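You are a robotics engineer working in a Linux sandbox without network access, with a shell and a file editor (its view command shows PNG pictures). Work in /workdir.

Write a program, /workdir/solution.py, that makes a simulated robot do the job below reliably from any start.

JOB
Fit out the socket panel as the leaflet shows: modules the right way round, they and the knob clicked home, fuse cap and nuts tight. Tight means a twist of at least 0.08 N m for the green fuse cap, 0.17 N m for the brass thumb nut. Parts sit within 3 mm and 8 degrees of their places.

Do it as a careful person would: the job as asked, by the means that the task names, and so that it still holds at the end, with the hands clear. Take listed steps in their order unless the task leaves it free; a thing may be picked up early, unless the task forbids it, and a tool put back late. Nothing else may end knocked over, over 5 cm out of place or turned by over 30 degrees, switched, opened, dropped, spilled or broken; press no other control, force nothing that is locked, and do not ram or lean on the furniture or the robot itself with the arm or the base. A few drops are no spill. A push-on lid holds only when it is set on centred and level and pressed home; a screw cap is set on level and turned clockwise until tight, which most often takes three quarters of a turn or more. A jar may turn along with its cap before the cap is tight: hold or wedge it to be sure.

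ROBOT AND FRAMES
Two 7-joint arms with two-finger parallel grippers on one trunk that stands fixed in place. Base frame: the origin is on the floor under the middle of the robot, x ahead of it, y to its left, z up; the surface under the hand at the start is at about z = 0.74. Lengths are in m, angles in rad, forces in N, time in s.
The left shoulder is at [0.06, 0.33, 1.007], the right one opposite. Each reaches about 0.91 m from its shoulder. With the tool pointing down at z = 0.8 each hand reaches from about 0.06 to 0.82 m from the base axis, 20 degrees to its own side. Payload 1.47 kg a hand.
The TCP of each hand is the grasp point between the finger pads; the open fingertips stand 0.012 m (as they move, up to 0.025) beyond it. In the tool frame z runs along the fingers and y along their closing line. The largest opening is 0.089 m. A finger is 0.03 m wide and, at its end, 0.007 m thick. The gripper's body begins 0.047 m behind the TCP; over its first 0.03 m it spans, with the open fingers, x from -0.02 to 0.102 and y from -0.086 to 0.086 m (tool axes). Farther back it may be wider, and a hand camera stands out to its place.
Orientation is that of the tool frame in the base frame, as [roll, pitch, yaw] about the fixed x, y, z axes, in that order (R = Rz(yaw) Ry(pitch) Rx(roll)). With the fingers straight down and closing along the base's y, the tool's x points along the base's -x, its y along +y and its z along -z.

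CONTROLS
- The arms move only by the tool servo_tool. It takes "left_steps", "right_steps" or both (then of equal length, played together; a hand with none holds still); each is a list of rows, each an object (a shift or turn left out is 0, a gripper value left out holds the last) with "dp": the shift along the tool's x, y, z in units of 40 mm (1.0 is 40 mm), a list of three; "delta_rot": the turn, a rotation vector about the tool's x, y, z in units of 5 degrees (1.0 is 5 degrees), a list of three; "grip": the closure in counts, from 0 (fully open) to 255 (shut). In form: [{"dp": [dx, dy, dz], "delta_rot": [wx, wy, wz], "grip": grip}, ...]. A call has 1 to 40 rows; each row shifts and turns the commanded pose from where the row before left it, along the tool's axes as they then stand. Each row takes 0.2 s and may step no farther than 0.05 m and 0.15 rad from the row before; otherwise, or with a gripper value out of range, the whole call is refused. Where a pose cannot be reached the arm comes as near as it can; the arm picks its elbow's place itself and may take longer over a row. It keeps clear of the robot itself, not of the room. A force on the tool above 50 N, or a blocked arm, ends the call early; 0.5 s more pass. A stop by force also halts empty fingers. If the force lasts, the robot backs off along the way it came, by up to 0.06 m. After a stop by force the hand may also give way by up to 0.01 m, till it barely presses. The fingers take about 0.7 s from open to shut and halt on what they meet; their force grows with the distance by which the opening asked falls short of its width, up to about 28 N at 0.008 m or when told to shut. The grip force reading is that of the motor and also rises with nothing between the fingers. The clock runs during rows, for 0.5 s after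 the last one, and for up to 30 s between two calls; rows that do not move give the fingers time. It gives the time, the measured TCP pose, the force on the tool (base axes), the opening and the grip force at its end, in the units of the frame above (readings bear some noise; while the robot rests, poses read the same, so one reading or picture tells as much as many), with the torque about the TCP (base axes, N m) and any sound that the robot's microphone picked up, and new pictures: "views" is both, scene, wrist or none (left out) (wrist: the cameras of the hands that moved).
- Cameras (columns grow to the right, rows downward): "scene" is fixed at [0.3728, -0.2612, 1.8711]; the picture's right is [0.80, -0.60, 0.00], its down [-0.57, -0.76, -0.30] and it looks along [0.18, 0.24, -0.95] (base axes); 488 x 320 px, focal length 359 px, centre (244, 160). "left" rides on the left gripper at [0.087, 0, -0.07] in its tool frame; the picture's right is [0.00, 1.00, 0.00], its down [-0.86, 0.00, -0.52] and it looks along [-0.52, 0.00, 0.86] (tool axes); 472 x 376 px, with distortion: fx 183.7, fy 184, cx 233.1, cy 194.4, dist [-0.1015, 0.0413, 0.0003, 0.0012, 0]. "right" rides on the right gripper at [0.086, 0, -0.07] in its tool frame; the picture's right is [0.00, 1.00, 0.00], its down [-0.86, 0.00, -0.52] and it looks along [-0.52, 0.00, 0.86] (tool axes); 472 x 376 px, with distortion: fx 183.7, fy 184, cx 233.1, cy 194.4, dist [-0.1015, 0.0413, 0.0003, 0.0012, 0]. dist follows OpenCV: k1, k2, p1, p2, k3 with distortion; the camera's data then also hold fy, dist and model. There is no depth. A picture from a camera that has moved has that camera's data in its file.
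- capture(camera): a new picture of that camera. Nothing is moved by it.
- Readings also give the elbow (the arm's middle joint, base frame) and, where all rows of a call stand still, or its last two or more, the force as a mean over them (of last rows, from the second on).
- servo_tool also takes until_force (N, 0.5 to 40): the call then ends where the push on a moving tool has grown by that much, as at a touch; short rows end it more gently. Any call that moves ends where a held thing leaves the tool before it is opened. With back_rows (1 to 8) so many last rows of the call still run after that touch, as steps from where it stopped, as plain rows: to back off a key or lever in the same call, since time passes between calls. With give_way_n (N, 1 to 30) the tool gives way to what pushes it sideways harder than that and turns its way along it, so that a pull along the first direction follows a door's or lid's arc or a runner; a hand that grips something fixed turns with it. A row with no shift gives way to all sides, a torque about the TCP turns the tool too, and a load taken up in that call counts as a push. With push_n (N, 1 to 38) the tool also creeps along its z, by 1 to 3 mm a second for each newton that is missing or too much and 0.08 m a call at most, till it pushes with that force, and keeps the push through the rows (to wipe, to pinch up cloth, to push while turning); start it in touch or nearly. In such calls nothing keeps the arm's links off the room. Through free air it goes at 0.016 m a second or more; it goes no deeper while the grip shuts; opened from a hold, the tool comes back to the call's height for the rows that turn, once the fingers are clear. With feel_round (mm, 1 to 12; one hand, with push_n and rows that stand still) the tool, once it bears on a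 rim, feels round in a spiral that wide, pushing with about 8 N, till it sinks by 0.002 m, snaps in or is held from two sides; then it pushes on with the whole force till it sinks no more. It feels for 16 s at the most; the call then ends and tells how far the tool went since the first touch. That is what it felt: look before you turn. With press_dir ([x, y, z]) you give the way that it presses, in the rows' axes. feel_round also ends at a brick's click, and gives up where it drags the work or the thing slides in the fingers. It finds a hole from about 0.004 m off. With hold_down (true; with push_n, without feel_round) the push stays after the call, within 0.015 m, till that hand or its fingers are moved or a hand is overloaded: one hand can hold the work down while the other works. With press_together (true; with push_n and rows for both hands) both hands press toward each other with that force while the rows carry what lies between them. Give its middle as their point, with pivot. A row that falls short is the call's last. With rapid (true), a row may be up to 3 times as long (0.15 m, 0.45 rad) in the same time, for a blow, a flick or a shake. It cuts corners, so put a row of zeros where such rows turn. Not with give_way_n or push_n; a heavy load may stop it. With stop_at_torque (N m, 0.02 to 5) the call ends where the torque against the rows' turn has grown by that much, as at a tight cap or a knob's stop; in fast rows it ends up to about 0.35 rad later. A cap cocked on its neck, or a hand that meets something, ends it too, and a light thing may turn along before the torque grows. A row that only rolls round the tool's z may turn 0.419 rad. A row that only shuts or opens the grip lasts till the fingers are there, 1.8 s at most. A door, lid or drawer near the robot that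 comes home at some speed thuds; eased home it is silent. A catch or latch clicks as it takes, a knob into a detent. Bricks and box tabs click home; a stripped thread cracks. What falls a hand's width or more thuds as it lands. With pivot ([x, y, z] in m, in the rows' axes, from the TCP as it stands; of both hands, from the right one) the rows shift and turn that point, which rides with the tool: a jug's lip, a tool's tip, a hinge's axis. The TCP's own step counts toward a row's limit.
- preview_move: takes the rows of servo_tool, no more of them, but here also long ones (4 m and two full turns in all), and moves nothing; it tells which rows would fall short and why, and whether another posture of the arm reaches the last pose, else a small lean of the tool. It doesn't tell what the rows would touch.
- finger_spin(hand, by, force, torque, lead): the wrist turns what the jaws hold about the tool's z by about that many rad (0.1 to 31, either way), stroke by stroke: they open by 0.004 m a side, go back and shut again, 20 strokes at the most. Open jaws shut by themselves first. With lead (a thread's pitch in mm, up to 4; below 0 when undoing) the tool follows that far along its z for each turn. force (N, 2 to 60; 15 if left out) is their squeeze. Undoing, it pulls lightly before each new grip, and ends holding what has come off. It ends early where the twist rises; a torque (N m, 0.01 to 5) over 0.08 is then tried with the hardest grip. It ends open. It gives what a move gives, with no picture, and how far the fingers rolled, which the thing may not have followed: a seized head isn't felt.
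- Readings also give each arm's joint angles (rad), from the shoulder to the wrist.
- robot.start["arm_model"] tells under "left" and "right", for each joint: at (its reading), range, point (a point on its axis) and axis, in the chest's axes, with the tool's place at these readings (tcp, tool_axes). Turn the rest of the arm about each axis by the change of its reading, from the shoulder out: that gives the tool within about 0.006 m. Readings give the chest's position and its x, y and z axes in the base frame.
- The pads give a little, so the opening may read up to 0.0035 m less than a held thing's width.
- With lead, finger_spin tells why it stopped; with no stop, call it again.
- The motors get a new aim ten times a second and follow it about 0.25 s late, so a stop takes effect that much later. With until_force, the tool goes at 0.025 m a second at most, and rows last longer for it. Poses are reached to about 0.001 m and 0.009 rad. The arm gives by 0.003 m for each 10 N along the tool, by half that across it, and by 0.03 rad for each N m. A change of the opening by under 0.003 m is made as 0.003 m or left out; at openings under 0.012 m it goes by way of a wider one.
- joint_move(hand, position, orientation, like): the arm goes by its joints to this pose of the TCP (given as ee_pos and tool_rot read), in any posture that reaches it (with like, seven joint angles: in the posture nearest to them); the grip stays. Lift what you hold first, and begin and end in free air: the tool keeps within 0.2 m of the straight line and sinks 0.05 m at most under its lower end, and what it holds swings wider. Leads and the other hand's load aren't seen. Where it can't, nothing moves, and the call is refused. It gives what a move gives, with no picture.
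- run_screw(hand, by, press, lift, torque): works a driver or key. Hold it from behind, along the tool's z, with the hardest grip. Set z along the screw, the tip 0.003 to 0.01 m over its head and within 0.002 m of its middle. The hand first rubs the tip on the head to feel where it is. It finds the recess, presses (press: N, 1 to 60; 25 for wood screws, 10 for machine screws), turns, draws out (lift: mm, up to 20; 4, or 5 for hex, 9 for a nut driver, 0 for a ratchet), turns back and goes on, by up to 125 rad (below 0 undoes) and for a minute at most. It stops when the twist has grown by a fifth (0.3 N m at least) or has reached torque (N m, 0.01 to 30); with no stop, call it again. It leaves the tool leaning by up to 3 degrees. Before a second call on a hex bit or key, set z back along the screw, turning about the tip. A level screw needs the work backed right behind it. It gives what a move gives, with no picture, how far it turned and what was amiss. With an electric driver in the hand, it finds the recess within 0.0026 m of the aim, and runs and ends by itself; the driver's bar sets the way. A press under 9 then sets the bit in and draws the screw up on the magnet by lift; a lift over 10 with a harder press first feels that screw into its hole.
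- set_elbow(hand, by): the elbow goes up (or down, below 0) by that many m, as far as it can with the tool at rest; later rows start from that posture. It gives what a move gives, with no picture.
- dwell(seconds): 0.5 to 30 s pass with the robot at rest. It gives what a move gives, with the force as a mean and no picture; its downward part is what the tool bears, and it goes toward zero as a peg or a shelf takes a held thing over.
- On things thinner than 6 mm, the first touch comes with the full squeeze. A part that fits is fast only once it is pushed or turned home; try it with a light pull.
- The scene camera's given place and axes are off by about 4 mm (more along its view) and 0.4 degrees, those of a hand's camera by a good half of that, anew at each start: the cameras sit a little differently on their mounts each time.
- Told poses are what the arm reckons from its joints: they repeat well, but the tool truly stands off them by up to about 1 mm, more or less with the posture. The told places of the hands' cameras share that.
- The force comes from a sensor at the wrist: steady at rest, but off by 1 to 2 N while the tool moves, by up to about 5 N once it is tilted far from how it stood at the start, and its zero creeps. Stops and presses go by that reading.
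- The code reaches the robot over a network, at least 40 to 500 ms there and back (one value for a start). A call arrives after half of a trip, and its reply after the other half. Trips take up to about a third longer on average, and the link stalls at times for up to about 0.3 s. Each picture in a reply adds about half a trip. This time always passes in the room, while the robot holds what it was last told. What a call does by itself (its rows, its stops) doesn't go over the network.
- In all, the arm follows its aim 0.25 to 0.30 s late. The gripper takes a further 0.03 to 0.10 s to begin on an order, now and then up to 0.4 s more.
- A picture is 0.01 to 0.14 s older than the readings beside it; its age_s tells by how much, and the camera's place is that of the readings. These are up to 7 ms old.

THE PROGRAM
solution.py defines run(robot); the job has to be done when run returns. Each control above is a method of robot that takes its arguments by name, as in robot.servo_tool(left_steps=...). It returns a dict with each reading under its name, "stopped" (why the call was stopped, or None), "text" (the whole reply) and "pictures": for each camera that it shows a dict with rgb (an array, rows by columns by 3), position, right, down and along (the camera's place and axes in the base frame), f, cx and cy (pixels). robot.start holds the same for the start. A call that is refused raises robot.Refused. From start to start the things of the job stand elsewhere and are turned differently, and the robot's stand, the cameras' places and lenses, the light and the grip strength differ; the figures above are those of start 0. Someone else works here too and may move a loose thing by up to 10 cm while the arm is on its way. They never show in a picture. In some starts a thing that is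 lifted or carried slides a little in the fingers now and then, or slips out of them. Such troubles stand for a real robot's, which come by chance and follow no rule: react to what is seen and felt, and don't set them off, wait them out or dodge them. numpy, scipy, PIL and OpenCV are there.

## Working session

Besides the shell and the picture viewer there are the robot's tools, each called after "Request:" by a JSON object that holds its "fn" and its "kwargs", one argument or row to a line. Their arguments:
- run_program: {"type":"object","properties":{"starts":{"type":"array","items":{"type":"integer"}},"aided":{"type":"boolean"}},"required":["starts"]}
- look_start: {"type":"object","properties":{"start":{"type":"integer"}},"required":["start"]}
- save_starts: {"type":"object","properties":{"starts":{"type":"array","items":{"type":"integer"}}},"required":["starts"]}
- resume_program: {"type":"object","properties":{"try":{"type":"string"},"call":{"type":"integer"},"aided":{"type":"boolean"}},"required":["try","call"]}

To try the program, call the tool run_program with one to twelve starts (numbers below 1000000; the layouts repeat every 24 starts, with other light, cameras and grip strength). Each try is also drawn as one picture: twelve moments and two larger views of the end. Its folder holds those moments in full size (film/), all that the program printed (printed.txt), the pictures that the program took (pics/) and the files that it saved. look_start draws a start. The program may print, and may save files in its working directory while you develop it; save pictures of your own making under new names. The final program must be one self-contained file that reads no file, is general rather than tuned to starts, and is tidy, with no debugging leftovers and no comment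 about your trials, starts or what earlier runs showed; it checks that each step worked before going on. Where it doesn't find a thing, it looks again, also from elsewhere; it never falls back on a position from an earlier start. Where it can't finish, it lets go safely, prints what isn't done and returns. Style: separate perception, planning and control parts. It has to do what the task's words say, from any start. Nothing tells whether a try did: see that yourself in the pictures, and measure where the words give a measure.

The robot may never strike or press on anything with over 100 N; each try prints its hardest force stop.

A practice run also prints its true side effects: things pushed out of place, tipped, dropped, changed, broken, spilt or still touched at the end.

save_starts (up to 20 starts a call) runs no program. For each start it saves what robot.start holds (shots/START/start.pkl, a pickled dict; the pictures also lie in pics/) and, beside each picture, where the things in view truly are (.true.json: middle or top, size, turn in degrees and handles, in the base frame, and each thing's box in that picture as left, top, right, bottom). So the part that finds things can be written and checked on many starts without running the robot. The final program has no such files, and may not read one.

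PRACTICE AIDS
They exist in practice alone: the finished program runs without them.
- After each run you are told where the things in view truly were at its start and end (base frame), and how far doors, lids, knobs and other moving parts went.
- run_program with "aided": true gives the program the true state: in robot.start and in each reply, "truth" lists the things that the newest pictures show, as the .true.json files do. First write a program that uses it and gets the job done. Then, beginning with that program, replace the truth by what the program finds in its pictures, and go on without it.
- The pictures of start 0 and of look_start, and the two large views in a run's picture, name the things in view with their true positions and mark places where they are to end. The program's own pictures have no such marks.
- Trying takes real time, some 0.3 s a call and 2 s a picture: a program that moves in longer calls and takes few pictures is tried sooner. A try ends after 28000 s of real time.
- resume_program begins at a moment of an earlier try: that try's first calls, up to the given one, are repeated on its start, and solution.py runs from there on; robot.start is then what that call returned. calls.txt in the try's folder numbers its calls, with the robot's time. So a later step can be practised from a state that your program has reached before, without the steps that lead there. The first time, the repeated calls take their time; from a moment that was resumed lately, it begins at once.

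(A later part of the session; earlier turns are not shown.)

```bash
cd /workdir && cat src/27_parts.py src/29_bench.py
```

```text
GOOD_MATCH, FAIR_MATCH = 0.32, 0.22


def colour_traits(colours):
    logs = np.log(np.asarray(colours) + 0.03)
    return np.stack([logs[..., 0] - logs[..., 1], logs[..., 2] - logs[..., 1], logs.mean(axis=-1)], axis=-1)


def likeness(kind, colours):
    """How much the colours, from 0 to 1, are those of the kind."""
    own = colour_traits(kind.colour)
    off = colour_traits(colours) - own
    tint = np.linalg.norm(off[..., :2], axis=-1) / (0.06 + 0.25 * np.linalg.norm(own[:2]))
    shade = np.minimum(off[..., 2], 0) / 0.13 if kind.colour == WHITE else off[..., 2] / 0.35
    return np.exp(-0.5 * (tint ** 2 + shade ** 2))


def best_views(point, views, count=3):
    """The views that show the point largest."""
    showing = [view for view in views if view.inside(view.project(point), 12)
               and view.shows(point[None], view.project(point[None]))[0]]
    return sorted(showing, key=lambda view: view.pixel_size(point))[:count]


def sightings(kind, views, grid, floor):
    """The places on the grid, best first, where a patch of the kind's colour and size lies over the floor."""
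    points = grid.at_height(floor + 0.7 * kind.size[2])
    total, weights = np.zeros(grid.shape), np.full(grid.shape, 0.02)
    for view in views:
        pixels = view.project(points)
        weight = (sample(view.open_area(), pixels) > 0.99) * (MM / view.pixel_size(points)) ** 2
        total += weight * likeness(kind, sample(view.colours(), pixels))
        weights += weight
    patches = ndimage.white_tophat(total / weights, size=round(0.07 / grid.cell))
    patches = ndimage.gaussian_filter(patches, kind.size[:2].mean() / 4 / grid.cell)
    peaks = (patches == ndimage.maximum_filter(patches, size=round(0.022 / grid.cell))) & (patches > 0.1)
    return points[peaks][np.argsort(-patches[peaks])]


def resting(kind, R, centre, floor):
    """The pose of a part that is turned by R and rests on the floor, with its middle over centre."""
    p = centre - R @ kind.body.centre
    return Pose(R, (p[0], p[1], floor - (kind.body.corners @ R[2]).min()))


def rests(kind):
    """The turns that give the kind's plain body all its different looks on a level top."""
    steps = np.arange(0, 180, 10) * DEG
    square = abs(kind.size[0] - kind.size[1]) < MM
    standing = [turn(yaw * EZ) for yaw in (steps[:1] if kind.round else steps[:9] if square else steps)]
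    if kind is FUSE_STAND:
        return standing
    return standing + [turn(yaw * EZ) @ turn(np.pi / 2 * EX) for yaw in steps]


def ways_round(kind):
    """The turns about its middle that leave the kind's plain body much the same."""
    if kind in (NUT, FUSE, FUSE_STAND, CAP, KNOB):
        return [np.eye(3)]
    if kind.round:
        return [np.eye(3), turn(np.pi * EX)]
    return [Q for Q in Rotation.create_group("O").as_matrix().round()
            if np.abs(np.abs(Q) @ kind.size - kind.size).max() < 3 * MM]


def colour_match(kind, pose, views):
    """How much, from 0 to 1, the part's upper side has the kind's colour."""
    points = pose(kind.body.centre + (kind.body.points - kind.body.centre) * 0.75)
    points = points[points[:, 2] >= np.percentile(points[:, 2], 70) - 0.1 * MM]
    values = []
    for view in views:
        pixels = view.project(points)
        values.append(likeness(kind, sample(view.colours(), pixels[view.shows(points, pixels)])))
    values = np.concatenate(values + [[]])
    return float(values.sum() / (len(values) + 1))


def face_evidence(kind, pose, views):
    """Above 0 where the views show the marks on the part's face, below 0 where they show it without them."""
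    xy = np.mgrid[-20:21, -20:21].reshape(2, -1).T
    xy = xy[(np.abs(xy) <= kind.size[:2] / MM / 2 - 2.5).all(axis=1)]
    pattern = sum(shade * np.clip(0.5 + (size / 2 - np.linalg.norm(xy - (x, y), axis=1)) / 2.5, 0, 1)
                  for x, y, size, shade in kind.marks)
    points = pose(np.c_[xy, np.full(len(xy), kind.face)] * MM)
    middle, evidence = points.mean(axis=0), 0.0
    for view in views:
        facing = unit(view.eye - middle) @ pose.R[:, 2]
        pixels = view.project(points)
        shown = view.shows(points, pixels)
        if facing > 0.3 and shown.mean() > 0.8:
            wanted, seen = pattern[shown], sample(view.colours(), pixels[shown])[:, 1]
            agreement = np.cov(wanted, seen)[0, 1] / wanted.std() / np.hypot(seen.std(), 0.025)
            evidence += (agreement - 0.35) * min(1.0, facing * (1.3 * MM / view.pixel_size(middle)) ** 2)
    return evidence


def outline_misfit(kind, pose, view):
    """By how many pixels one end of a coloured part is blunter or sharper than its shape would show."""
    drawn = view.project(pose(kind.shape.corners))
    spans = [np.arange(low - 3, high + 3, 0.25) for low, high in zip(drawn.min(axis=0), drawn.max(axis=0))]
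    pixels = np.dstack(np.meshgrid(*spans))
    seen = pixels[ndimage.binary_opening(likeness(kind, sample(view.colours(), pixels)) > 0.2, iterations=2)]
    if len(seen) == 0:
        return 0.0
    ways = circle(2000, 0, count=32)[:, :2].T
    gaps = np.fft.rfft((seen @ ways).max(axis=0) - (drawn @ ways).max(axis=0)) / 16
    return float(np.linalg.norm(gaps[3:8:2]))


def settle(kind, pose, views, shape=None):
    shape = shape or kind.shape
    return fit_pose(shape, pose, views, level_spread(2 * MM, 5 * DEG), (2.5, 1.5, 1.2))


def orient(part):
    """Decides from the part's views which way round it is."""
    kind, floor = part.kind, part.pose(part.kind.body.corners)[:, 2].min()
    views = best_views(part.centre, part.views, 8)
    options = []
    for Q in ways_round(kind):
        pose = settle(kind, resting(kind, part.pose.R @ Q, part.centre, floor), views[:3])
        if kind.marks:
            evidence = face_evidence(kind, pose, views) + 0.02 * pose.R[2, 2]
        else:
            evidence = -sum(outline_misfit(kind, pose, view) * (0.8 * MM / view.pixel_size(part.centre)) ** 2
                            for view in views[:3]) / 3
        options.append((evidence, pose))
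    options.sort(key=lambda option: -option[0])
    part.pose = options[0][1]
    lead = options[0][0] - options[1][0] if len(options) > 1 else np.inf
    part.sure = lead > 0.2 and (options[0][0] > 0.2 or not kind.marks)


def part_match(kind, pose, views):
    return edge_match(kind.body, pose, views) * np.sqrt(colour_match(kind, pose, views))


def examine(kind, place, views, floor):
    """The part of this kind that best explains what the views show at the place."""
    near = best_views(place, views)
    if not near:
        return None
    tries = [slide_search(kind.body, resting(kind, R, place, floor), near, 9 * MM, 1.5 * MM) for R in rests(kind)]
    tries.sort(key=lambda t: -t[0])
    poses = [settle(kind, pose, near, kind.body) for _, pose in tries[:4]]
    matches = [part_match(kind, pose, near) for pose in poses]
    return Part(kind, poses[int(np.argmax(matches))], max(matches), views=list(views))


def find_plate(kind, views, floors):
    """The plate of this kind, lying on one of the floors, or None."""
    rough = find_slab(views, lambda c: likeness(kind, c), kind.shape, kind.windows, floors[0] + kind.size[2])
    near = best_views(rough.p + floors[0] * EZ, views, 5)
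    poses = [settle_slab(kind.shape, rough.shifted(floor * EZ).turned(turn(yaw * EZ), rough.p), near)
             for floor in floors for yaw in (0, np.pi)]
    matches = [edge_match(kind.shape, pose, near) for pose in poses]
    return Part(kind, poses[int(np.argmax(matches))], max(matches), True) if max(matches) > 0.33 else None


def find_again(part, view):
    """Fits the part anew, near where it was; tells whether the view shows it there."""
    kind = part.kind
    if kind in PLATES:
        pose = settle_slab(kind.shape, part.pose, [view])
        there = edge_match(kind.shape, pose, [view]) > 0.4
    else:
        turns = (0,) if kind.round and part.upright else (-12, -6, 0, 6, 12)
        tries = [slide_search(kind.body, part.pose.turned(turn(yaw * DEG * EZ), part.centre), [view], 20 * MM, 1.2 * MM)
                 for yaw in turns]
        pose = settle(kind, max(tries, key=lambda t: t[0])[1], [view])
        there = edge_match(kind.body, pose, [view]) > 0.42 and colour_match(kind, pose, [view]) > 0.08
        if kind.round and part.upright:
            pose = Pose(part.pose.R, pose.p)
    if there:
        part.pose = pose
        part.views.append(view)
    return there


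def find_held(kind, expected, view):
    """The pose of a held part, which may have slid along the pads or turned between them, and its match."""
    axes, middle = view.tool.R, expected(kind.body.centre)

    def fitted(start, shifts, turns):
        start = slide_search(kind.shape, start, [view], 8 * MM, MM, axes[:, :1].T)[1]
        pose = fit_pose(kind.shape, start, [view], np.r_[np.multiply(shifts, MM), np.multiply(turns, DEG)], axes=axes)
        return pose, edge_match(kind.shape, pose, [view])

    if kind in PLATES:
        return fitted(expected, (2, 0.4, 0.5), (0.4, 2, 0.4))
    pose, match = fitted(expected, (2, 0.3, 0.01), (0.01, 0.01, 0.01))
    tilted = max((fitted(expected.turned(turn(tilt * DEG * axes[:, 1]), middle), (2, 0.3, 0.01), (0.01, 2, 0.01))
                  for tilt in (-15, -10, -5, 5, 10, 15)), key=lambda found: found[1])
    if tilted[1] > match + 0.08 and angle_between(tilted[0].R[:, 2], pose.R[:, 2]) > 4 * DEG:
        return tilted
    aside = axes[:, 0] @ (pose(kind.body.centre) - middle)
    if aside > 2.5 * MM:  # a part that has slid toward the fingertips shows in the same place
        sight = unit(middle - view.eye)
        pose = pose.shifted(-aside * sight / (sight @ axes[:, 0]))
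    return pose, match


def clutter_heights(views, known, grid):
    """How high things reach that are neither the bench top nor among the known shapes."""
    masks = []
    for view in views:
        traits = colour_traits(cv2.GaussianBlur(view.colours(), (0, 0), 1))
        edges = np.sqrt((view.slope_u ** 2 + view.slope_v ** 2).mean(axis=2)) > 5 * view.noise
        mask = np.uint8((np.linalg.norm(traits[..., :2], axis=2) > 0.13) | (traits[..., 2] < -0.8) | edges)
        explained = np.zeros_like(mask)
        for shape, pose in known:
            for solid in shape.solids:
                outline = cv2.convexHull(np.rint(view.project(pose(solid.corners))).astype(np.int32))
                cv2.fillConvexPoly(explained, outline, 1)
        mask[cv2.dilate(explained, np.ones((7, 7), np.uint8)) > 0] = 0
        masks.append(cv2.morphologyEx(mask, cv2.MORPH_CLOSE, np.ones((13, 13), np.uint8)).astype(np.float32))
    heights, step = np.full(grid.shape, TABLE_Z), 12 * MM
    solid = np.ones(grid.shape, bool)
    for level in range(16):
        points = grid.at_height(TABLE_Z + (level + 0.5) * step)[solid]
        seen, covered = np.zeros(len(points)), np.zeros(len(points))
        for view, mask in zip(views, masks):
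            pixels = view.project(points)
            shown = (sample(view.open_area(), pixels) > 0.99) * (MM / view.pixel_size(points)) ** 2
            seen += shown
            covered += shown * sample(mask, pixels)
        solid[solid] = (covered >= 0.75 * seen) & ((seen > 0) | (level > 0))
        heights[solid] += step
        if not solid.any():
            break
    return np.where(solid, 1.05, heights)


# The free part of the bench top, in the panel's frame: a wall bounds it on the right.
BENCH_LOW, BENCH_HIGH = np.array([-0.32, -0.595]), np.array([0.48, 0.6])
MAP = Grid(2 * MM, (0.1, -0.85), (1.15, 0.95))


class Bench:
    """What is known of the bench: the panel with what is fitted to it, the loose parts, and the rest."""

    def __init__(self, panel):
        self.panel = panel
        self.fitted, self.loose, self.fixtures = [], [], []
        far, left, _ = np.moveaxis(panel.inverse()(MAP.at_height(TABLE_Z)), -1, 0)
        self.on_bench = far > BENCH_LOW[0]
        self.leaflet_area = (far > 0.27) & (np.abs(left) < 0.31)
        self.walls = np.where(left < BENCH_LOW[1], 2.0, TABLE_Z)
        self._set_clutter(TABLE_Z + 0.06 + 0.05 * (left > 0.45))

    def _set_clutter(self, heights):
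        """The leaflet leans back, so behind its foot the clutter rises as a ramp."""
        behind = np.logical_or.accumulate(self.leaflet_area & (heights > TABLE_Z + MM), axis=0)
        ramp = TABLE_Z + 0.01 + 2.7 * MAP.cell * behind.cumsum(axis=0)
        self.clutter = np.where(behind, ramp, np.where(self.on_bench, heights, TABLE_Z)).astype(np.float32)

    def assembly(self):
        """The shapes of the panel and of what is fitted to it, with their poses in the panel's frame."""
        return [(PANEL, Pose()), (PANEL_FITTINGS, Pose())] + [(kind.shape, pose) for kind, pose in self.fitted]

    def shapes(self, without=None):
        return ([(shape, self.panel * pose) for shape, pose in self.assembly()] + self.fixtures
                + [(part.kind.shape, part.pose) for part in self.loose if part is not without])

    def heights(self, without=None):
        """The height of all known things over each cell of the map."""
        heights = self.walls.astype(np.float32)
        tops = [pose(solid.corners) for shape, pose in self.shapes(without) for solid in shape.solids]
        for corners in sorted(tops, key=lambda c: c[:, 2].max()):
            cv2.fillConvexPoly(heights, MAP.outline(corners), float(corners[:, 2].max()), shift=4)
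        return heights

    def of_kind(self, kind):
        return [part for part in self.loose if part.kind is kind]

    def find_parts(self, wanted, views):
        """Adds what the views show of the wanted parts, which map each kind to its number."""
        grid = Grid(2.5 * MM, self.panel.p[:2] + BENCH_LOW, self.panel.p[:2] + BENCH_HIGH)
        heights, found = self.heights(), []
        for kind, count in wanted.items():
            if kind in PLATES:
                found.append(find_plate(kind, views, (TABLE_Z + RACK.high[2], TABLE_Z)))
                continue
            places = [place for place in sightings(kind, views, grid, TABLE_Z)
                      if heights[MAP.index(place)] < place[2] and self._may_hold_part(place)]
            found += [examine(kind, place, views, TABLE_Z) for place in places[:10 + 3 * count]]
        for part in sorted((part for part in found if part), key=lambda part: -part.match):
            apart = all(np.linalg.norm(part.centre - other.centre) > 18 * MM for other in self.loose)
            if part.match > FAIR_MATCH and apart and len(self.of_kind(part.kind)) < wanted[part.kind]:
                if part.kind not in PLATES:
                    orient(part)
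                if part.match > GOOD_MATCH or (part.sure and part.kind.marks):
                    self.loose.append(part)

    def _may_hold_part(self, place):
        far, left, _ = self.panel.inverse()(place)
        return far < 0.3 or abs(left) > 0.2

    def find_surroundings(self, views):
        """Places the rack under the narrow plate and maps whatever else stands on the bench."""
        for plate in self.of_kind(NARROW_PLATE):
            self.fixtures.append((RACK, level_pose(*plate.pose.p[:2], TABLE_Z, heading(plate.pose.R[:, 0]))))
        coarse = Grid(4 * MM, MAP.low, MAP.xy[-1, -1] + MM)
        heights = ndimage.grey_opening(clutter_heights(views, self.shapes(), coarse), size=3)
        self._set_clutter(heights[coarse.index(MAP.xy)])

    def locate_panel(self, view, near, radius, hidden_by):
        """The panel's pose as one close view shows it around a point, which is given in the panel's frame."""
        shape = Shape.joined(self.assembly()[:1] + self.assembly()[2:], near, radius)
        return fit_pose(shape, self.panel, [view], level_spread(1.5 * MM, 0.3 * DEG), hidden_by=hidden_by)
```

```bash
cd /workdir && cat src/30_plan.py
```

```text
# ======================================================================================================
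# Planning
# ======================================================================================================

SIDES = ("left", "right")
SHOULDERS = {"left": np.array([0.06, 0.33, 1.007]), "right": np.array([0.06, -0.33, 1.007])}
RELAY_COST = 1.0  # the cost of putting a part down and taking it up again; all costs are in this unit
HOVER = 0.045


def hand_turn(yaw, lean):
    """The tool's axes with its camera on the side yaw and the fingers leaning by lean toward that side."""
    cy, sy, cl, sl = np.cos(yaw), np.sin(yaw), np.cos(lean), np.sin(lean)
    return np.array([[cy * cl, sy, cy * sl], [sy * cl, -cy, sy * sl], [sl, 0, -cl]])


def yaw_of(pose):
    return heading(pose.R[:, 1]) + np.pi / 2


def lean_of(pose):
    return angle_between(pose.R[:, 2], -EZ)


def azimuth(side, point):
    return heading(point - SHOULDERS[side])


def twist(side, pose):
    """About how far the last joint stands from the middle of its range."""
    return wrap(yaw_of(pose) - azimuth(side, pose.p))


def strain(side, pose):
    """Near 0 for a pose that the arm takes with ease, over 1 for one at its limits."""
    offset = pose.p - 0.247 * pose.R[:, 2] - SHOULDERS[side]  # of the wrist
    along = offset @ pose.R[:, 2]
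    across = np.sqrt(max(offset @ offset - along ** 2, 0))
    stretch, twisted = np.hypot(along, across - 0.076), abs(twist(side, pose))
    beyond = max(stretch - 0.627, 0.5 * (0.29 - across), 0.3 * (0.25 - offset[0]),
                 0.1 * (twisted - 160 * DEG + 0.5 * lean_of(pose)), 0)
    return (beyond / 0.012) ** 2 + 0.1 * (twisted / np.pi) ** 2 + 0.05 * (stretch / 0.63) ** 6 + max(0.4 - across, 0)


class Room:
    """The heights that a hand has to keep above while it deals with one part."""

    def __init__(self, bench, without=None):
        known, clutter = bench.heights(without), bench.clutter.copy()
        for part in bench.loose:
            cv2.fillConvexPoly(clutter, MAP.outline(part.centre + (part.corners - part.centre) * 1.8), TABLE_Z, shift=4)
        self.panel = bench.panel
        self.tight = self._widened(np.maximum(known, clutter), 2 * MM)
        self.roomy = self._widened(self.tight, 6 * MM)
        self.wide = self._widened(self.roomy, 6 * MM)

    @staticmethod
    def _widened(heights, by):
        size = 2 * round(by / MAP.cell) + 1
        return cv2.dilate(heights, cv2.getStructuringElement(cv2.MORPH_ELLIPSE, (size, size)))

    @staticmethod
    def depth(heights, points):
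        """How far the points reach under the heights; below 0 where they are clear."""
        return float((heights[MAP.index(points)] - points[:, 2]).max())

    def crowding(self, pose, opening, load=None):
        """Near 0 where the hand and the points of its load are well clear, over 1 where they would touch."""
        fingers, body = pose(finger_points(opening)), pose(HAND_BODY)
        touching = max(self.depth(self.tight, fingers), self.depth(self.roomy, body) + 2 * MM)
        if load is not None:
            touching = max(touching, self.depth(self.tight, pose(load)) - 1.5 * MM)
        near = max(self.depth(self.roomy, fingers), self.depth(self.wide, body) + 10 * MM)
        return 2 * np.sqrt(max(touching, 0) / MM) + 0.3 * np.clip(near / (5 * MM), 0, 1)

    def headroom(self, pose, opening, load=None):
        """How much higher the hand has to be to travel safely."""
        points = np.vstack([finger_points(opening), HAND_BODY] + ([] if load is None else [load]))
        points = pose(points)
        return max(self.depth(self.roomy, points), TABLE_Z + 0.026 - points[:, 2].min()) + 0.018

    def free_spots(self):
        """Places on the bench in front of the panel that both arms reach, with their costs, best first."""
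        space = ndimage.distance_transform_edt(self.tight < TABLE_Z + MM) * MAP.cell
        spots = [np.array([self.panel.p[0] - back, y, TABLE_Z])
                 for back in (0.13, 0.16, 0.19, 0.22) for y in np.arange(-0.16, 0.161, 0.04)]
        costs = [(max(0.075 - space[MAP.index(spot)], 0) / 0.03) ** 2
                 + np.linalg.norm(spot - (self.panel.p[0] - 0.16, 0, TABLE_Z)) for spot in spots]
        return sorted(zip(costs, spots), key=lambda entry: entry[0])


class Chain:
    """The joints of an arm, as the robot describes them at its start."""

    def __init__(self, start, side, tool):
        model = start["arm_model"][side]
        chest = Pose(np.transpose(start["chest axes"]), start["chest position"])
        self.side, self.tool = side, tool
        self.points, self.axes = chest(model["point"]), unit(model["axis"]) @ chest.R.T
        self.zero = np.array(model["at"])
        self.low, self.high = np.transpose(model["range"]) + [[0.12], [-0.12]]

    def follow(self, joints):
        """The tool's pose at these joint angles, and its rates of shift and turn with each of them."""
        link, points, axes = Pose(), [], []
        for point, axis, angle in zip(self.points, self.axes, joints - self.zero):
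            points.append(link(point))
            axes.append(link.R @ axis)
            link = link * Pose().turned(turn(angle * axis), point)
        tool = link * self.tool
        return tool, np.hstack([np.cross(axes, tool.p - np.array(points)), axes]).T

    def settle(self, pose, joints, wanted, weights):
        """The joint angles for the pose that lie nearest to the wanted ones, and how badly they do."""
        scale = np.array([300, 300, 300, 100, 100, 100])

        def misfit(q):
            tool = self.follow(q)[0]
            return np.r_[scale * np.r_[tool.p - pose.p, turn_vector(tool.R @ pose.R.T)], weights * (q - wanted)]

        found = least_squares(misfit, np.clip(joints, self.low, self.high), bounds=(self.low, self.high),
                              jac=lambda q: np.vstack([scale[:, None] * self.follow(q)[1], np.diag(weights)]),
                              ftol=1e-4, max_nfev=60)
        return found.x, found.cost

    def posture(self, pose, near=None):
        """The joint angles for the pose with the elbow straight up and the wrist's joints far from their ends."""
        sense = -self.axes[0, 2]
        guess = np.array([-sense * azimuth(self.side, pose.p), 0.5, 0, 1.8, 0, 1, sense * twist(self.side, pose)])
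        guesses = [guess + bend * np.eye(7)[4] for bend in (0, -1.2, 1.2)] if near is None else [near]
        weights = np.array([0.01, 0.01, 1, 0.01, 0.35, 0.01, 0.12])
        return min((self.settle(pose, q, np.zeros(7), weights) for q in guesses), key=lambda found: found[1])[0]


def plan_route(chain, joints, start, goal, room, opening, load=None):
    """A way from start to goal: how far to rise first, and the poses and postures to swing through then.

    The last of these poses lies straight over the goal.
    """
    heights = np.array([0, 0.012, 0.025, 0.04, 0.06, 0.09, 0.13])
    final = chain.posture(goal)
    firsts = [chain.settle(start.shifted(h * EZ), joints, joints, np.full(7, 0.3))[0] for h in heights]
    lasts = [chain.posture(goal.shifted(h * EZ), final) for h in heights]

    def shortfall(a, b):
        steps = np.linspace(a, b, int(np.abs(b - a).max() / (6 * DEG) + np.abs(b - a)[:4].max() / (3 * DEG)) + 2)
        return max(0.0, *(room.headroom(chain.follow(q)[0], opening, load) for q in steps))

    best = np.inf, None
    for i, j in sorted(np.ndindex(len(heights), len(heights)), key=lambda ij: heights[list(ij)].sum()):
        if heights[i] + heights[j] >= best[0]:
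            break
        cost = heights[i] + heights[j] + 50 * shortfall(firsts[i], lasts[j])
        if cost < best[0]:
            best = cost, (heights[i], [(goal.shifted(heights[j] * EZ), lasts[j])])
    if best[0] > 0.3:
        middle = Pose(hand_turn(0, 0), (0.47, 0.5 * SHOULDERS[chain.side][1], 1.0))
        over = chain.posture(middle)
        cost = 0.3 + 50 * (shortfall(firsts[-2], over) + shortfall(over, lasts[-2]))
        if cost < best[0]:
            best = cost, (heights[-2], [(middle, over), (goal.shifted(heights[-2] * EZ), lasts[-2])])
    return best[1] if best[0] < 1 else None


def plan_look(point, direction, distance, camera, room, sides=SIDES):
    """An arm and a pose from which its camera sees the point, as nearly as may be from the direction."""
    options = []
    for yaw in np.arange(24) * 15 * DEG:
        for lean in np.array([-15, 0, 15, 30, 45, 60]) * DEG:
            R = hand_turn(yaw, lean)
            for aim in (-0.35, 0, 0.2):
                sight = R @ camera.R @ unit((0, aim, 1))
                miss = 3 * angle_between(-sight, direction) ** 2 + 0.2 * abs(aim)
                for farther in (1, 1.25, 1.6) if miss < 4 else ():
                    pose = Pose(R, point - sight * distance * farther - R @ camera.p)
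                    options += [(miss + farther + strain(side, pose), side, pose) for side in sides]
    best = np.inf, None, None
    for cost, side, pose in sorted(options, key=lambda option: option[0]):
        if cost >= best[0]:
            break
        cost += 100 * max(room.headroom(pose, FULL_OPENING), 0)
        if cost < best[0]:
            best = cost, side, pose
    return best[1:]


@dataclass(eq=False)
class Grasp:
    """A way to take a part; hold is the tool's pose in the part's frame."""
    side: str
    hold: Pose
    width: float
    opening: float
    cost: float
    askew: bool = False


@dataclass(eq=False)
class Move:
    """A grasp and the pose that the part is to be brought to: in its seat, or else on the bench."""
    grasp: Grasp
    end: Pose
    cost: float
    seats: bool


def pinch(middle, yaw, lean, low, contact, width):
    """The tool's pose with the pads on a part at the height contact and their lowest corner at low."""
    R, slope, depth = hand_turn(yaw, lean), max(np.tan(abs(lean)), 1e-6), contact - low
    cover = min(depth / slope, 30 * MM / np.cos(lean) - depth * slope) - depth * slope
    way = 1 if lean >= 0 else -1
    corner = np.r_[middle[:2] - way * cover / 2 * np.array([np.cos(yaw), np.sin(yaw)]), low]
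    return Pose(R, corner - R @ (-way * 15 * MM, 0, fingertip(width)))


def pinches(part, leans, grip_height, slides, askew):
    """Yields tool poses on the part, each with the width between the pads, a cost and whether it is askew."""
    kind, corners = part.kind, part.pose(part.kind.body.corners)
    foot, top = corners[:, 2].min(), corners[:, 2].max()
    low = foot + grip_height if grip_height else max(foot + 1.5 * MM, top - 20 * MM)
    on_its_side = kind.round and abs(part.pose.R[2, 2]) < 0.5
    contact = part.centre[2] if on_its_side else low + 0.65 * (top - low)
    base = heading(part.pose.R[:, 2] if abs(part.pose.R[2, 2]) < 0.5 else part.pose.R[:, 0])
    for step in range(24):
        yaw, off = base + step * 15 * DEG, min(step % 6, -step % 6) if on_its_side or not kind.round else 0
        width = np.ptp(corners @ hand_turn(yaw, 0)[:, 1])
        if (askew or not off) and width < 0.07:
            for lean in leans:
                for slide in slides:
                    middle = part.centre + slide * hand_turn(yaw, 0)[:, 0]
                    cost = 0.6 * lean ** 2 + 10 * abs(slide) + (0.5 + 0.15 * off if off else 0)
                    yield pinch(middle, yaw, lean, low, contact, width), width, cost, bool(off)


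def rib_pinches(plate):
    """Tool poses on the rib between the two middle windows of the wide plate."""
    for yaw in heading(plate.pose.R[:, 0]) + np.array([0, np.pi]):
        for lean in np.array([0, 10, 20, 30]) * DEG:
            pose = pinch(plate.centre, yaw, lean, plate.pose.p[2] + MM, plate.centre[2] + 2 * MM, 13 * MM)
            yield pose, 13 * MM, 0.6 * lean ** 2, False


def rate_grasps(part, candidates, room, avoid):
    """The candidates as grasps of either arm, best first. avoid lists tool poses that have failed."""
    grasps, back = [], part.pose.inverse()
    for pose, width, cost, askew in candidates:
        strains = {side: max(strain(side, pose), strain(side, pose.shifted(HOVER * EZ))) for side in SIDES}
        if min(strains.values()) > 3:
            continue
        cost += sum(0.6 for other in avoid if np.linalg.norm(other.p - pose.p) < 0.03
                    and np.linalg.norm(turn_vector(other.R.T @ pose.R)) < 20 * DEG)
        closed = room.crowding(pose, width)
        crowding, opening = min((max(closed, room.crowding(pose, width + 2 * gap)) + extra, width + 2 * gap)
                                for gap, extra in ((7 * MM, 0), (4.5 * MM, 0.1), (2.5 * MM, 0.35)))
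        grasps += [Grasp(side, back * pose, width, opening, cost + crowding + strains[side], askew) for side in SIDES]
    return sorted(grasps, key=lambda grasp: grasp.cost)


def plan_seating(part, seat, room, avoid=()):
    """The best move that takes the part straight to its seat, or None."""
    kind, target = part.kind, room.panel * seat.pose
    if part.upright:
        leans = {FUSE: (0, 10, 20, 30, 40), NARROW_PLATE: (0, 8, 15), WIDE_PLATE: (0, 8, 15)}.get(kind, (0,))
        slides = (0, -12, 12) if kind in PLATES else (0,) if kind.round else (0, -5, 5)
        candidates = pinches(part, np.array(leans) * DEG, (seat.grip_height or kind.grip_height) * MM,
                             np.array(slides) * MM, False)
    elif kind is FUSE:
        candidates = pinches(part, [-25 * DEG], 0.8 * MM, (-12 * MM, 12 * MM), False)
    else:
        return None
    ends = [target * level_pose(0, 0, 0, yaw) for yaw in np.arange(24 if kind.round else 1) * 15 * DEG]
    best = None
    for grasp in rate_grasps(part, candidates, room, avoid):
        if best and grasp.cost >= best.cost:
            break
        for end in ends:
            pose = end * grasp.hold
            cost = grasp.cost + max(strain(grasp.side, pose), strain(grasp.side, pose.shifted(HOVER * EZ)))
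            if lean_of(pose) < 70 * DEG and (best is None or cost < best.cost):
                cost += room.crowding(pose, grasp.width + 6 * MM)
                if best is None or cost < best.cost:
                    best = Move(grasp, end, cost, True)
    return best


def turned_up(part, grasp):
    """Whether a quarter turn about the closing line, camera upward, brings the part's top nearer to up."""
    top = part.pose.R[:, 2]
    camera_side = turn(yaw_of(part.pose * grasp.hold) * EZ)[:, 0]
    return top @ camera_side > 0.9 or top[2] < -0.9


def plan_setting_down(kind, grasp, lean, room, spots):
    """Costs and poses, best first, in which the hand can set its part down while it leans by lean."""
    load, options = grasp.hold.inverse()(kind.body.points[::4]), []
    for spot_cost, spot in spots:
        for yaw in heading(room.panel.R[:, 0]) + np.arange(24) * 15 * DEG:
            R = hand_turn(yaw, lean) @ grasp.hold.R.T
            if kind in PLATES and R[:, 0] @ room.panel.R[:, 0] < 0.99:
                continue
            end = resting(kind, R, spot, TABLE_Z)
            pose = end * grasp.hold
            cost = spot_cost + strain(grasp.side, pose)
            if cost < 3:
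                options.append((cost + room.crowding(pose, grasp.width + 10 * MM, load), end))
    return sorted(options, key=lambda option: option[0])


def standing_up_grasps(part, room, avoid=()):
    candidates = pinches(part, np.array([-25, -18]) * DEG, 1.5 * MM, np.array([0, 3, 6, 9]) * MM, False)
    return [grasp for grasp in rate_grasps(part, candidates, room, avoid) if turned_up(part, grasp)
            and (part.pose.R[2, 2] < -0.9 or grasp.hold(finger_points(grasp.width))[:, 2].min() > 3 * MM)]


def cost_to_go(part, seat, room):
    """About what it will cost to bring the part to its seat."""
    move = plan_seating(part, seat, room)
    costs = [move.cost if move else np.inf]
    if not part.upright and part.kind is not FUSE:
        costs += [RELAY_COST + grasp.cost for grasp in standing_up_grasps(part, room)[:1]]
    return min(costs + [5.0])


def plan_move(part, seat, room, avoid=()):
    """The next move for the part: to its seat, or to the bench in front of the panel on the way there."""
    best = plan_seating(part, seat, room, avoid)
    if best and (best.cost < RELAY_COST or (part.kind is FUSE and part.upright)):
        return best
    kind, spots = part.kind, room.free_spots()[:5]
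    if kind in PLATES:
        spots = room.free_spots()[:12]
        candidates = rib_pinches(part) if kind is WIDE_PLATE else pinches(
            part, np.array([15, 25, 35]) * DEG, MM, np.array([0, -20, 20]) * MM, False)
    else:
        candidates = pinches(part, np.arange(0, 51, 10) * DEG, 0, np.array([0, -5, 5]) * MM, True)
    ways = [(grasp, 0) for grasp in rate_grasps(part, candidates, room, avoid)[:3]]
    if not part.upright and kind is not FUSE:
        ways = [(grasp, np.pi / 2) for grasp in standing_up_grasps(part, room, avoid)[:3]] + ways
    for grasp, tip in ways:
        lean = np.arcsin(np.clip((part.pose * grasp.hold).R[2, 0], -1, 1)) + tip
        least = grasp.cost + RELAY_COST + (0 if tip or part.upright else RELAY_COST)
        for cost, end in plan_setting_down(kind, grasp, lean, room, spots)[:20]:
            if best and least + cost > best.cost - 0.45:
                break
            cost += grasp.cost + RELAY_COST + cost_to_go(Part(kind, end), seat, room)
            if best is None or cost < best.cost:
                best = Move(grasp, end, cost, False)
    return best
```

```bash
cd /workdir && cat src/40_control.py dev.py lg.sh build.sh ed.py
```

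```text
# ======================================================================================================
# Control
# ======================================================================================================

STILL = {"dp": [0, 0, 0]}


class Mishap(Exception):
    """Something has not gone as planned; the step may be tried again."""


class Arm:
    """One arm. aim is the pose that it has been asked for, pose the one that it reads."""

    def __init__(self, robot, side):
        self.robot, self.side = robot, side
        self.mount, self.camera = np.zeros(6), None
        self.parked, self.heard = False, ""
        self._read(robot.start)
        self.aim = self.pose
        self.chain = Chain(robot.start, side, self.pose)
        self.start_view = self._view(robot.start)

    def _read(self, reply):
        angles, place = reply[self.side + "_tool_rot"], reply[self.side + "_ee_pos"]
        self.pose = Pose(Rotation.from_euler("xyz", angles).as_matrix(), place)
        self.joints = np.array(reply[self.side + "_joint angles"])
        self.opening = reply[self.side + "_gripper_width"]
        self.force = np.array(reply[self.side + "_ft_force"])
        self.torque = np.array(reply[self.side + "_ft_torque"])
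        self.heard += " " + str(reply.get("heard", ""))
        self.stopped, self.text = reply["stopped"], reply["text"]
        self.parked = False
        if self.stopped:
            self.aim = self.pose

    def _view(self, reply):
        view = View(reply["pictures"][self.side], self.mount, self.pose, self.opening)
        self.camera = self.pose.inverse() * view.pose
        return view

    def _stop(self):
        return Mishap(f"the {self.side} arm was {self.stopped.split(';')[0]}")

    def look(self):
        return self._view(self.robot.capture(camera=self.side))

    def rows(self, rows, **options):
        """Plays the rows; tells whether they ran to their end."""
        for first in range(0, len(rows), 40):
            self._read(self.robot.servo_tool(**{self.side + "_steps": rows[first:first + 40]}, **options))
            if self.stopped:
                return False
        return True

    def go(self, goal, step=0.04, rest=0, **options):
        """Moves straight to the goal; tells whether it came there without a stop."""
        change = self.aim.inverse() * goal
        turning = turn_vector(change.R)
        count = int(max(np.linalg.norm(change.p) / step, np.linalg.norm(turning) / 0.13)) + 1
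        rows = [{"dp": (turn(-k * turning / count) @ change.p / count / 0.04).tolist(),
                 "delta_rot": (turning / count / (5 * DEG)).tolist()} for k in range(count)]
        self.aim = goal
        return self.rows(rows + [STILL] * rest, **options)

    def move(self, goal, **options):
        if not self.go(goal, **options):
            raise self._stop()

    def rise(self, by=HOVER):
        self.move(self.aim.shifted(by * EZ), step=0.02)

    def swing(self, goal, joints):
        """Goes to the goal by the joints, to end in this posture. If something is in the way, it goes back."""
        def joint_move(pose, like):
            self.aim = pose
            self._read(self.robot.joint_move(hand=self.side, position=pose.p.tolist(), like=like.tolist(),
                                             orientation=Rotation.from_matrix(pose.R).as_euler("xyz").tolist()))

        before = self.pose, self.joints
        try:
            joint_move(goal, joints)
            if self.stopped:
                stop = self._stop()
                if "left the tool" not in self.stopped:
                    joint_move(*before)
                raise stop
        except self.robot.Refused as refusal:
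            self.aim = self.pose
            raise Mishap(f"the {self.side} arm refused a move: {refusal}") from None

    def trim(self, goal, shift=1.3 * MM, angle=0.7 * DEG, tries=2):
        """Takes out what the arm stands off the goal."""
        def off_by(most_shift, most_angle):
            return (np.linalg.norm((self.pose.p - goal.p) * (1, 1, 0.5)) > most_shift
                    or np.linalg.norm(turn_vector(self.pose.R.T @ goal.R)) > most_angle)

        for _ in range(tries):
            if off_by(shift, angle):
                self.aim = self.pose
                self.move(goal, rest=1)
        if off_by(4 * MM, 3 * DEG):
            self.aim = self.pose
            raise Mishap(f"the {self.side} arm falls short of its goal")

    def feel_down(self, goal, force=4, step=4 * MM):
        """Goes to the goal unless it touches something first; tells whether it did touch."""
        if self.go(goal, step=step, until_force=force):
            return False
        if "force" not in self.stopped:
            raise self._stop()
        return True

    def _push(self, seconds, **options):
        down = self.pose.R.T @ -EZ
        self.rows([STILL] * round(seconds / 0.2), press_dir=down.round(4).tolist(), **options)
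        self.aim = self.pose

    def feel_in(self, force, radius):
        """Feels round on a rim until the held part sinks in."""
        self._push(1, push_n=force, feel_round=radius)

    def press(self, force, seconds):
        """Presses down, giving way to all sides."""
        self._push(seconds, push_n=force, give_way_n=min(force, 2))

    def set_opening(self, opening):
        self.rows([{"grip": closure(opening)}])

    def spin(self, angle, lead, torque):
        """Screws the held part on; tells whether the twist has risen to the torque."""
        self._read(self.robot.finger_spin(hand=self.side, by=angle, lead=lead, torque=torque))
        self.aim = self.pose
        return "rose to the torque" in self.text


def closure(opening):
    return int(np.clip(round(255 * (1 - opening / FULL_OPENING)), 0, 255))


# ---------------- development hooks ----------------
DEV=dict(go_on=True)
import time as _time, pickle as _pickle, traceback as _tb, builtins as _bi
np.set_printoptions(precision=1,suppress=True,linewidth=200)
_L=open('log.txt','w');_S=dict(n=0,clock=0,truth=[],views=0,t0=_time.time(),elbow=9,job=None)
def log(*a): _bi.print('[%d %.0fs]'%(_S['n'],_S['clock']),*a,file=_L,flush=True)
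def print(*a): _bi.print('[%d]'%_S['n'],*a);log('PRINT',*a)
def fp(q): return '(%.1f %.1f %.1f tw%.0f ln%.0f)'%(*(q.p*1000),yaw_of(q)/DEG,np.arcsin(np.clip(q.R[2,0],-1,1))/DEG)
def dp(a,b): return 'd%s r%s'%((a.p-b.p)*1000,(turn_vector(a.R@b.R.T)/DEG).round(2).tolist())
class _Robot:
    def __init__(s,r): s._r=r;s.start=r.start;s.Refused=r.Refused
    def __getattr__(s,name):
        def call(**k):
            o=getattr(s._r,name)(**k)
            if name=='joint_move' and np.abs(np.array(o[k['hand']+'_joint angles'])-k['like']).max()>.15: log('POSTURE-DIFF',np.degrees(k['like']).round())
            _S['n']+=1;_S['clock']=o.get('clock',_S['clock'])
            if o.get('truth'): _S['truth']=o['truth']
            if 'right_elbow' in o and o['right_elbow'][0]>.12: _S['elbow']=min(_S['elbow'],o['right_elbow'][1])
            side=k.get('hand') or k.get('camera') or ('left' if 'left_steps' in k else 'right')
            ex=[l for l in o['text'].split('\n') if l and not l.startswith(('left_','right_','chest','clock','left joints','right joints','hardest','stops so far'))];ex=[l.split('; the commanded')[0].replace('the force on the tool changed by as much as was asked','TOUCH').replace('it sank and bears again, or is held from two sides','SANK').replace('tool went since the first touch','went') for l in ex]
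            if name!='capture':
                log('   ',name[:5],side[0],len(k.get(side+'_steps',[])),{a:b for a,b in k.items() if 'steps' not in a and a not in('hand','like','orientation','position')} or '','p',np.array(o[side+'_ee_pos'])*1000,'F',np.array(o[side+'_ft_force']),'w%.1f'%(o[side+'_gripper_width']*1000),'q',np.round(np.degrees(o[side+'_joint angles'])).astype(int),ex or '')
            return o
        return call
def _wrap(owner,name,after=None,before=None):
    f=owner[name] if isinstance(owner,dict) else getattr(owner,name)
    def g(*a,**k):
        c=before(*a,**k) if before else None
        r=f(*a,**k)
        if after: after(r,c,*a,**k)
        return r
    if isinstance(owner,dict): owner[name]=g
    else: setattr(owner,name,g)
def _true(c):
    T=[t for t in _S['truth'] if np.linalg.norm(np.array(t['centre'])-c)<.02]
    if not T: return ''
    t=min(T,key=lambda t:np.linalg.norm(np.array(t['centre'])-c));return 'TRUE-err %s yaw %s tilt %s foot %s'%((c-t['centre'])*1000,t['yaw'],t['tilt'],t['foot_top_z'][0])
def _save(r,c,arm):
    r.id=_S['views'];_S['views']+=1;job=_S['job'];log('  view',r.id,arm.side)
    _pickle.dump(dict(pic=dict(rgb=r.image.astype(np.uint8),position=r.told.p,right=r.told.R[:,0],down=r.told.R[:,1],along=r.told.R[:,2],f=r.focal[0],fy=r.focal[1],cx=r.middle[0]+.5,cy=r.middle[1]+.5,dist=r.dist),p=r.tool.p,R=r.tool.R,w=r.opening,mount=arm.mount,cam=arm.side,truth=_S['truth'],
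        panel=job.bench and (job.bench.panel.R,job.bench.panel.p),loose=job.bench and [(p.kind.name,p.pose.R,p.pose.p) for p in job.bench.loose],done=len(job.done)),open('v%03d.pkl'%r.id,'wb'))
_wrap(Arm,'look',_save)
_wrap(Job,'__init__',lambda r,c,s,robot:_S.update(job=s))
_wrap(Job,'fill',before=lambda s,seat:log('=====',seat,'real %.0f'%(_time.time()-_S['t0'])))
_wrap(Job,'survey',lambda r,c,s:log('SURVEY',s.bench.panel.p*1000,[(a.mount[:3]*1000,a.mount[3:]/DEG) for a in s.arms.values()],len(s.bench.loose),[(p.kind.name,'%.2f'%p.match+('' if p.sure else 'u')+('' if p.upright else 'L'),int(p.centre[0]*100),int(p.centre[1]*100)) for p in s.bench.loose]))
_wrap(Job,'search',lambda r,c,s,kind,near:log('SEARCHED',kind.name,[('%.2f'%p.match,p.centre*1000) for p in s.bench.of_kind(kind)]))
G=globals()
_wrap(G,'plan_move',lambda m,c,part,*a:m and log('PLAN',m.grasp.side,fp(part.pose*m.grasp.hold),'w%.0f/%.0f'%(m.grasp.width*1000,m.grasp.opening*1000),'askew' if m.grasp.askew else '','->',fp(m.end*m.grasp.hold),'SEATS' if m.seats else 'relay','%.2f'%m.cost))
_wrap(G,'find_again',lambda r,c,part,view:log('AGAIN',r,'%.2f/%.2f'%(edge_match(part.kind.body,part.pose,[view]),colour_match(part.kind,part.pose,[view])),dp(part.pose,c),_true(part.pose(part.kind.shape.centre))),lambda part,view:part.pose)
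_wrap(G,'orient',lambda r,c,part:_S['job'].bench and part in _S['job'].bench.loose and log('ORIENT',part.sure,part.pose.R[:,2],part.pose.R[:,0]))
_wrap(G,'find_held',lambda r,c,kind,e,view:log('HELD %.2f'%r[1],'tool d',view.tool.R.T@(r[0](kind.body.centre)-e(kind.body.centre))*1000,'r',view.tool.R.T@turn_vector(r[0].R@e.R.T)/DEG,_true(r[0](kind.shape.centre))))
_wrap(Bench,'locate_panel',lambda r,c,s,view,near,*a:log('PANEL',(r(near)-s.panel(near))*1000,'%.2f'%(turn_vector(r.R@s.panel.R.T)[2]/DEG)))
_wrap(Arm,'trim',lambda r,c,s,goal,*a,**k:log('TRIM',c,'->',dp(s.pose,goal)),lambda s,goal,*a,**k:dp(s.pose,goal))
_wrap(Job,'offer',lambda r,c,s,part,grasp,*a:log('OFFERED',dp(s.arms[grasp.side].pose,r)))
_fill=Job.fill
def _fill2(s,seat):
    try: _fill(s,seat)
    except GivenUp as e:
        if not DEV.get('go_on'): raise
        print('SKIP',e)
        try: s.recover()
        except Exception as e: print('recover failed',e)
Job.fill=_fill2
_run=run
def run(robot):
    try: _run(_Robot(robot))
    except Exception: print(_tb.format_exc()[-900:])
    _bi.print('done',len(_S['job'].done),'calls',_S['n'],'views',_S['views'],'clock',_S['clock'],'real %.0f'%(_time.time()-_S['t0']),'elbow y',_S['elbow'])
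#!/bin/bash
# lg.sh run [pattern-from] : condensed log
sed "s/ q \[[^]]*\]//; s/stopped in row \([0-9]*\) ([a-z]* hand)/row\1/; s/, .press_dir.: \[[^]]*\]//; s/  */ /g; s/\[ /[/g; s/TRUE-err/T/; s/.hardest press[^']*., //; s/.stops so far[^']*.,* *//; s/servo //" runs/$1/log.txt
#!/bin/sh
cd /workdir; cat src/*.py > sol.py; cp sol.py solution.py
[ "$1" = dev ] && cat dev.py >> solution.py
exit 0
def sub(f,a,b,n=1):
    f='src/'+f if not f.startswith(('src','dev')) else f
    s=open(f).read();assert s.count(a)>=1,(f,a);open(f,'w').write(s.replace(a,b,n))
def cut(f,a,b,new):
    f='src/'+f if not f.startswith(('src','dev')) else f
    s=open(f).read();i=s.index(a);j=s.index(b,i) if b else len(s);open(f,'w').write(s[:i]+new+s[j:])
```

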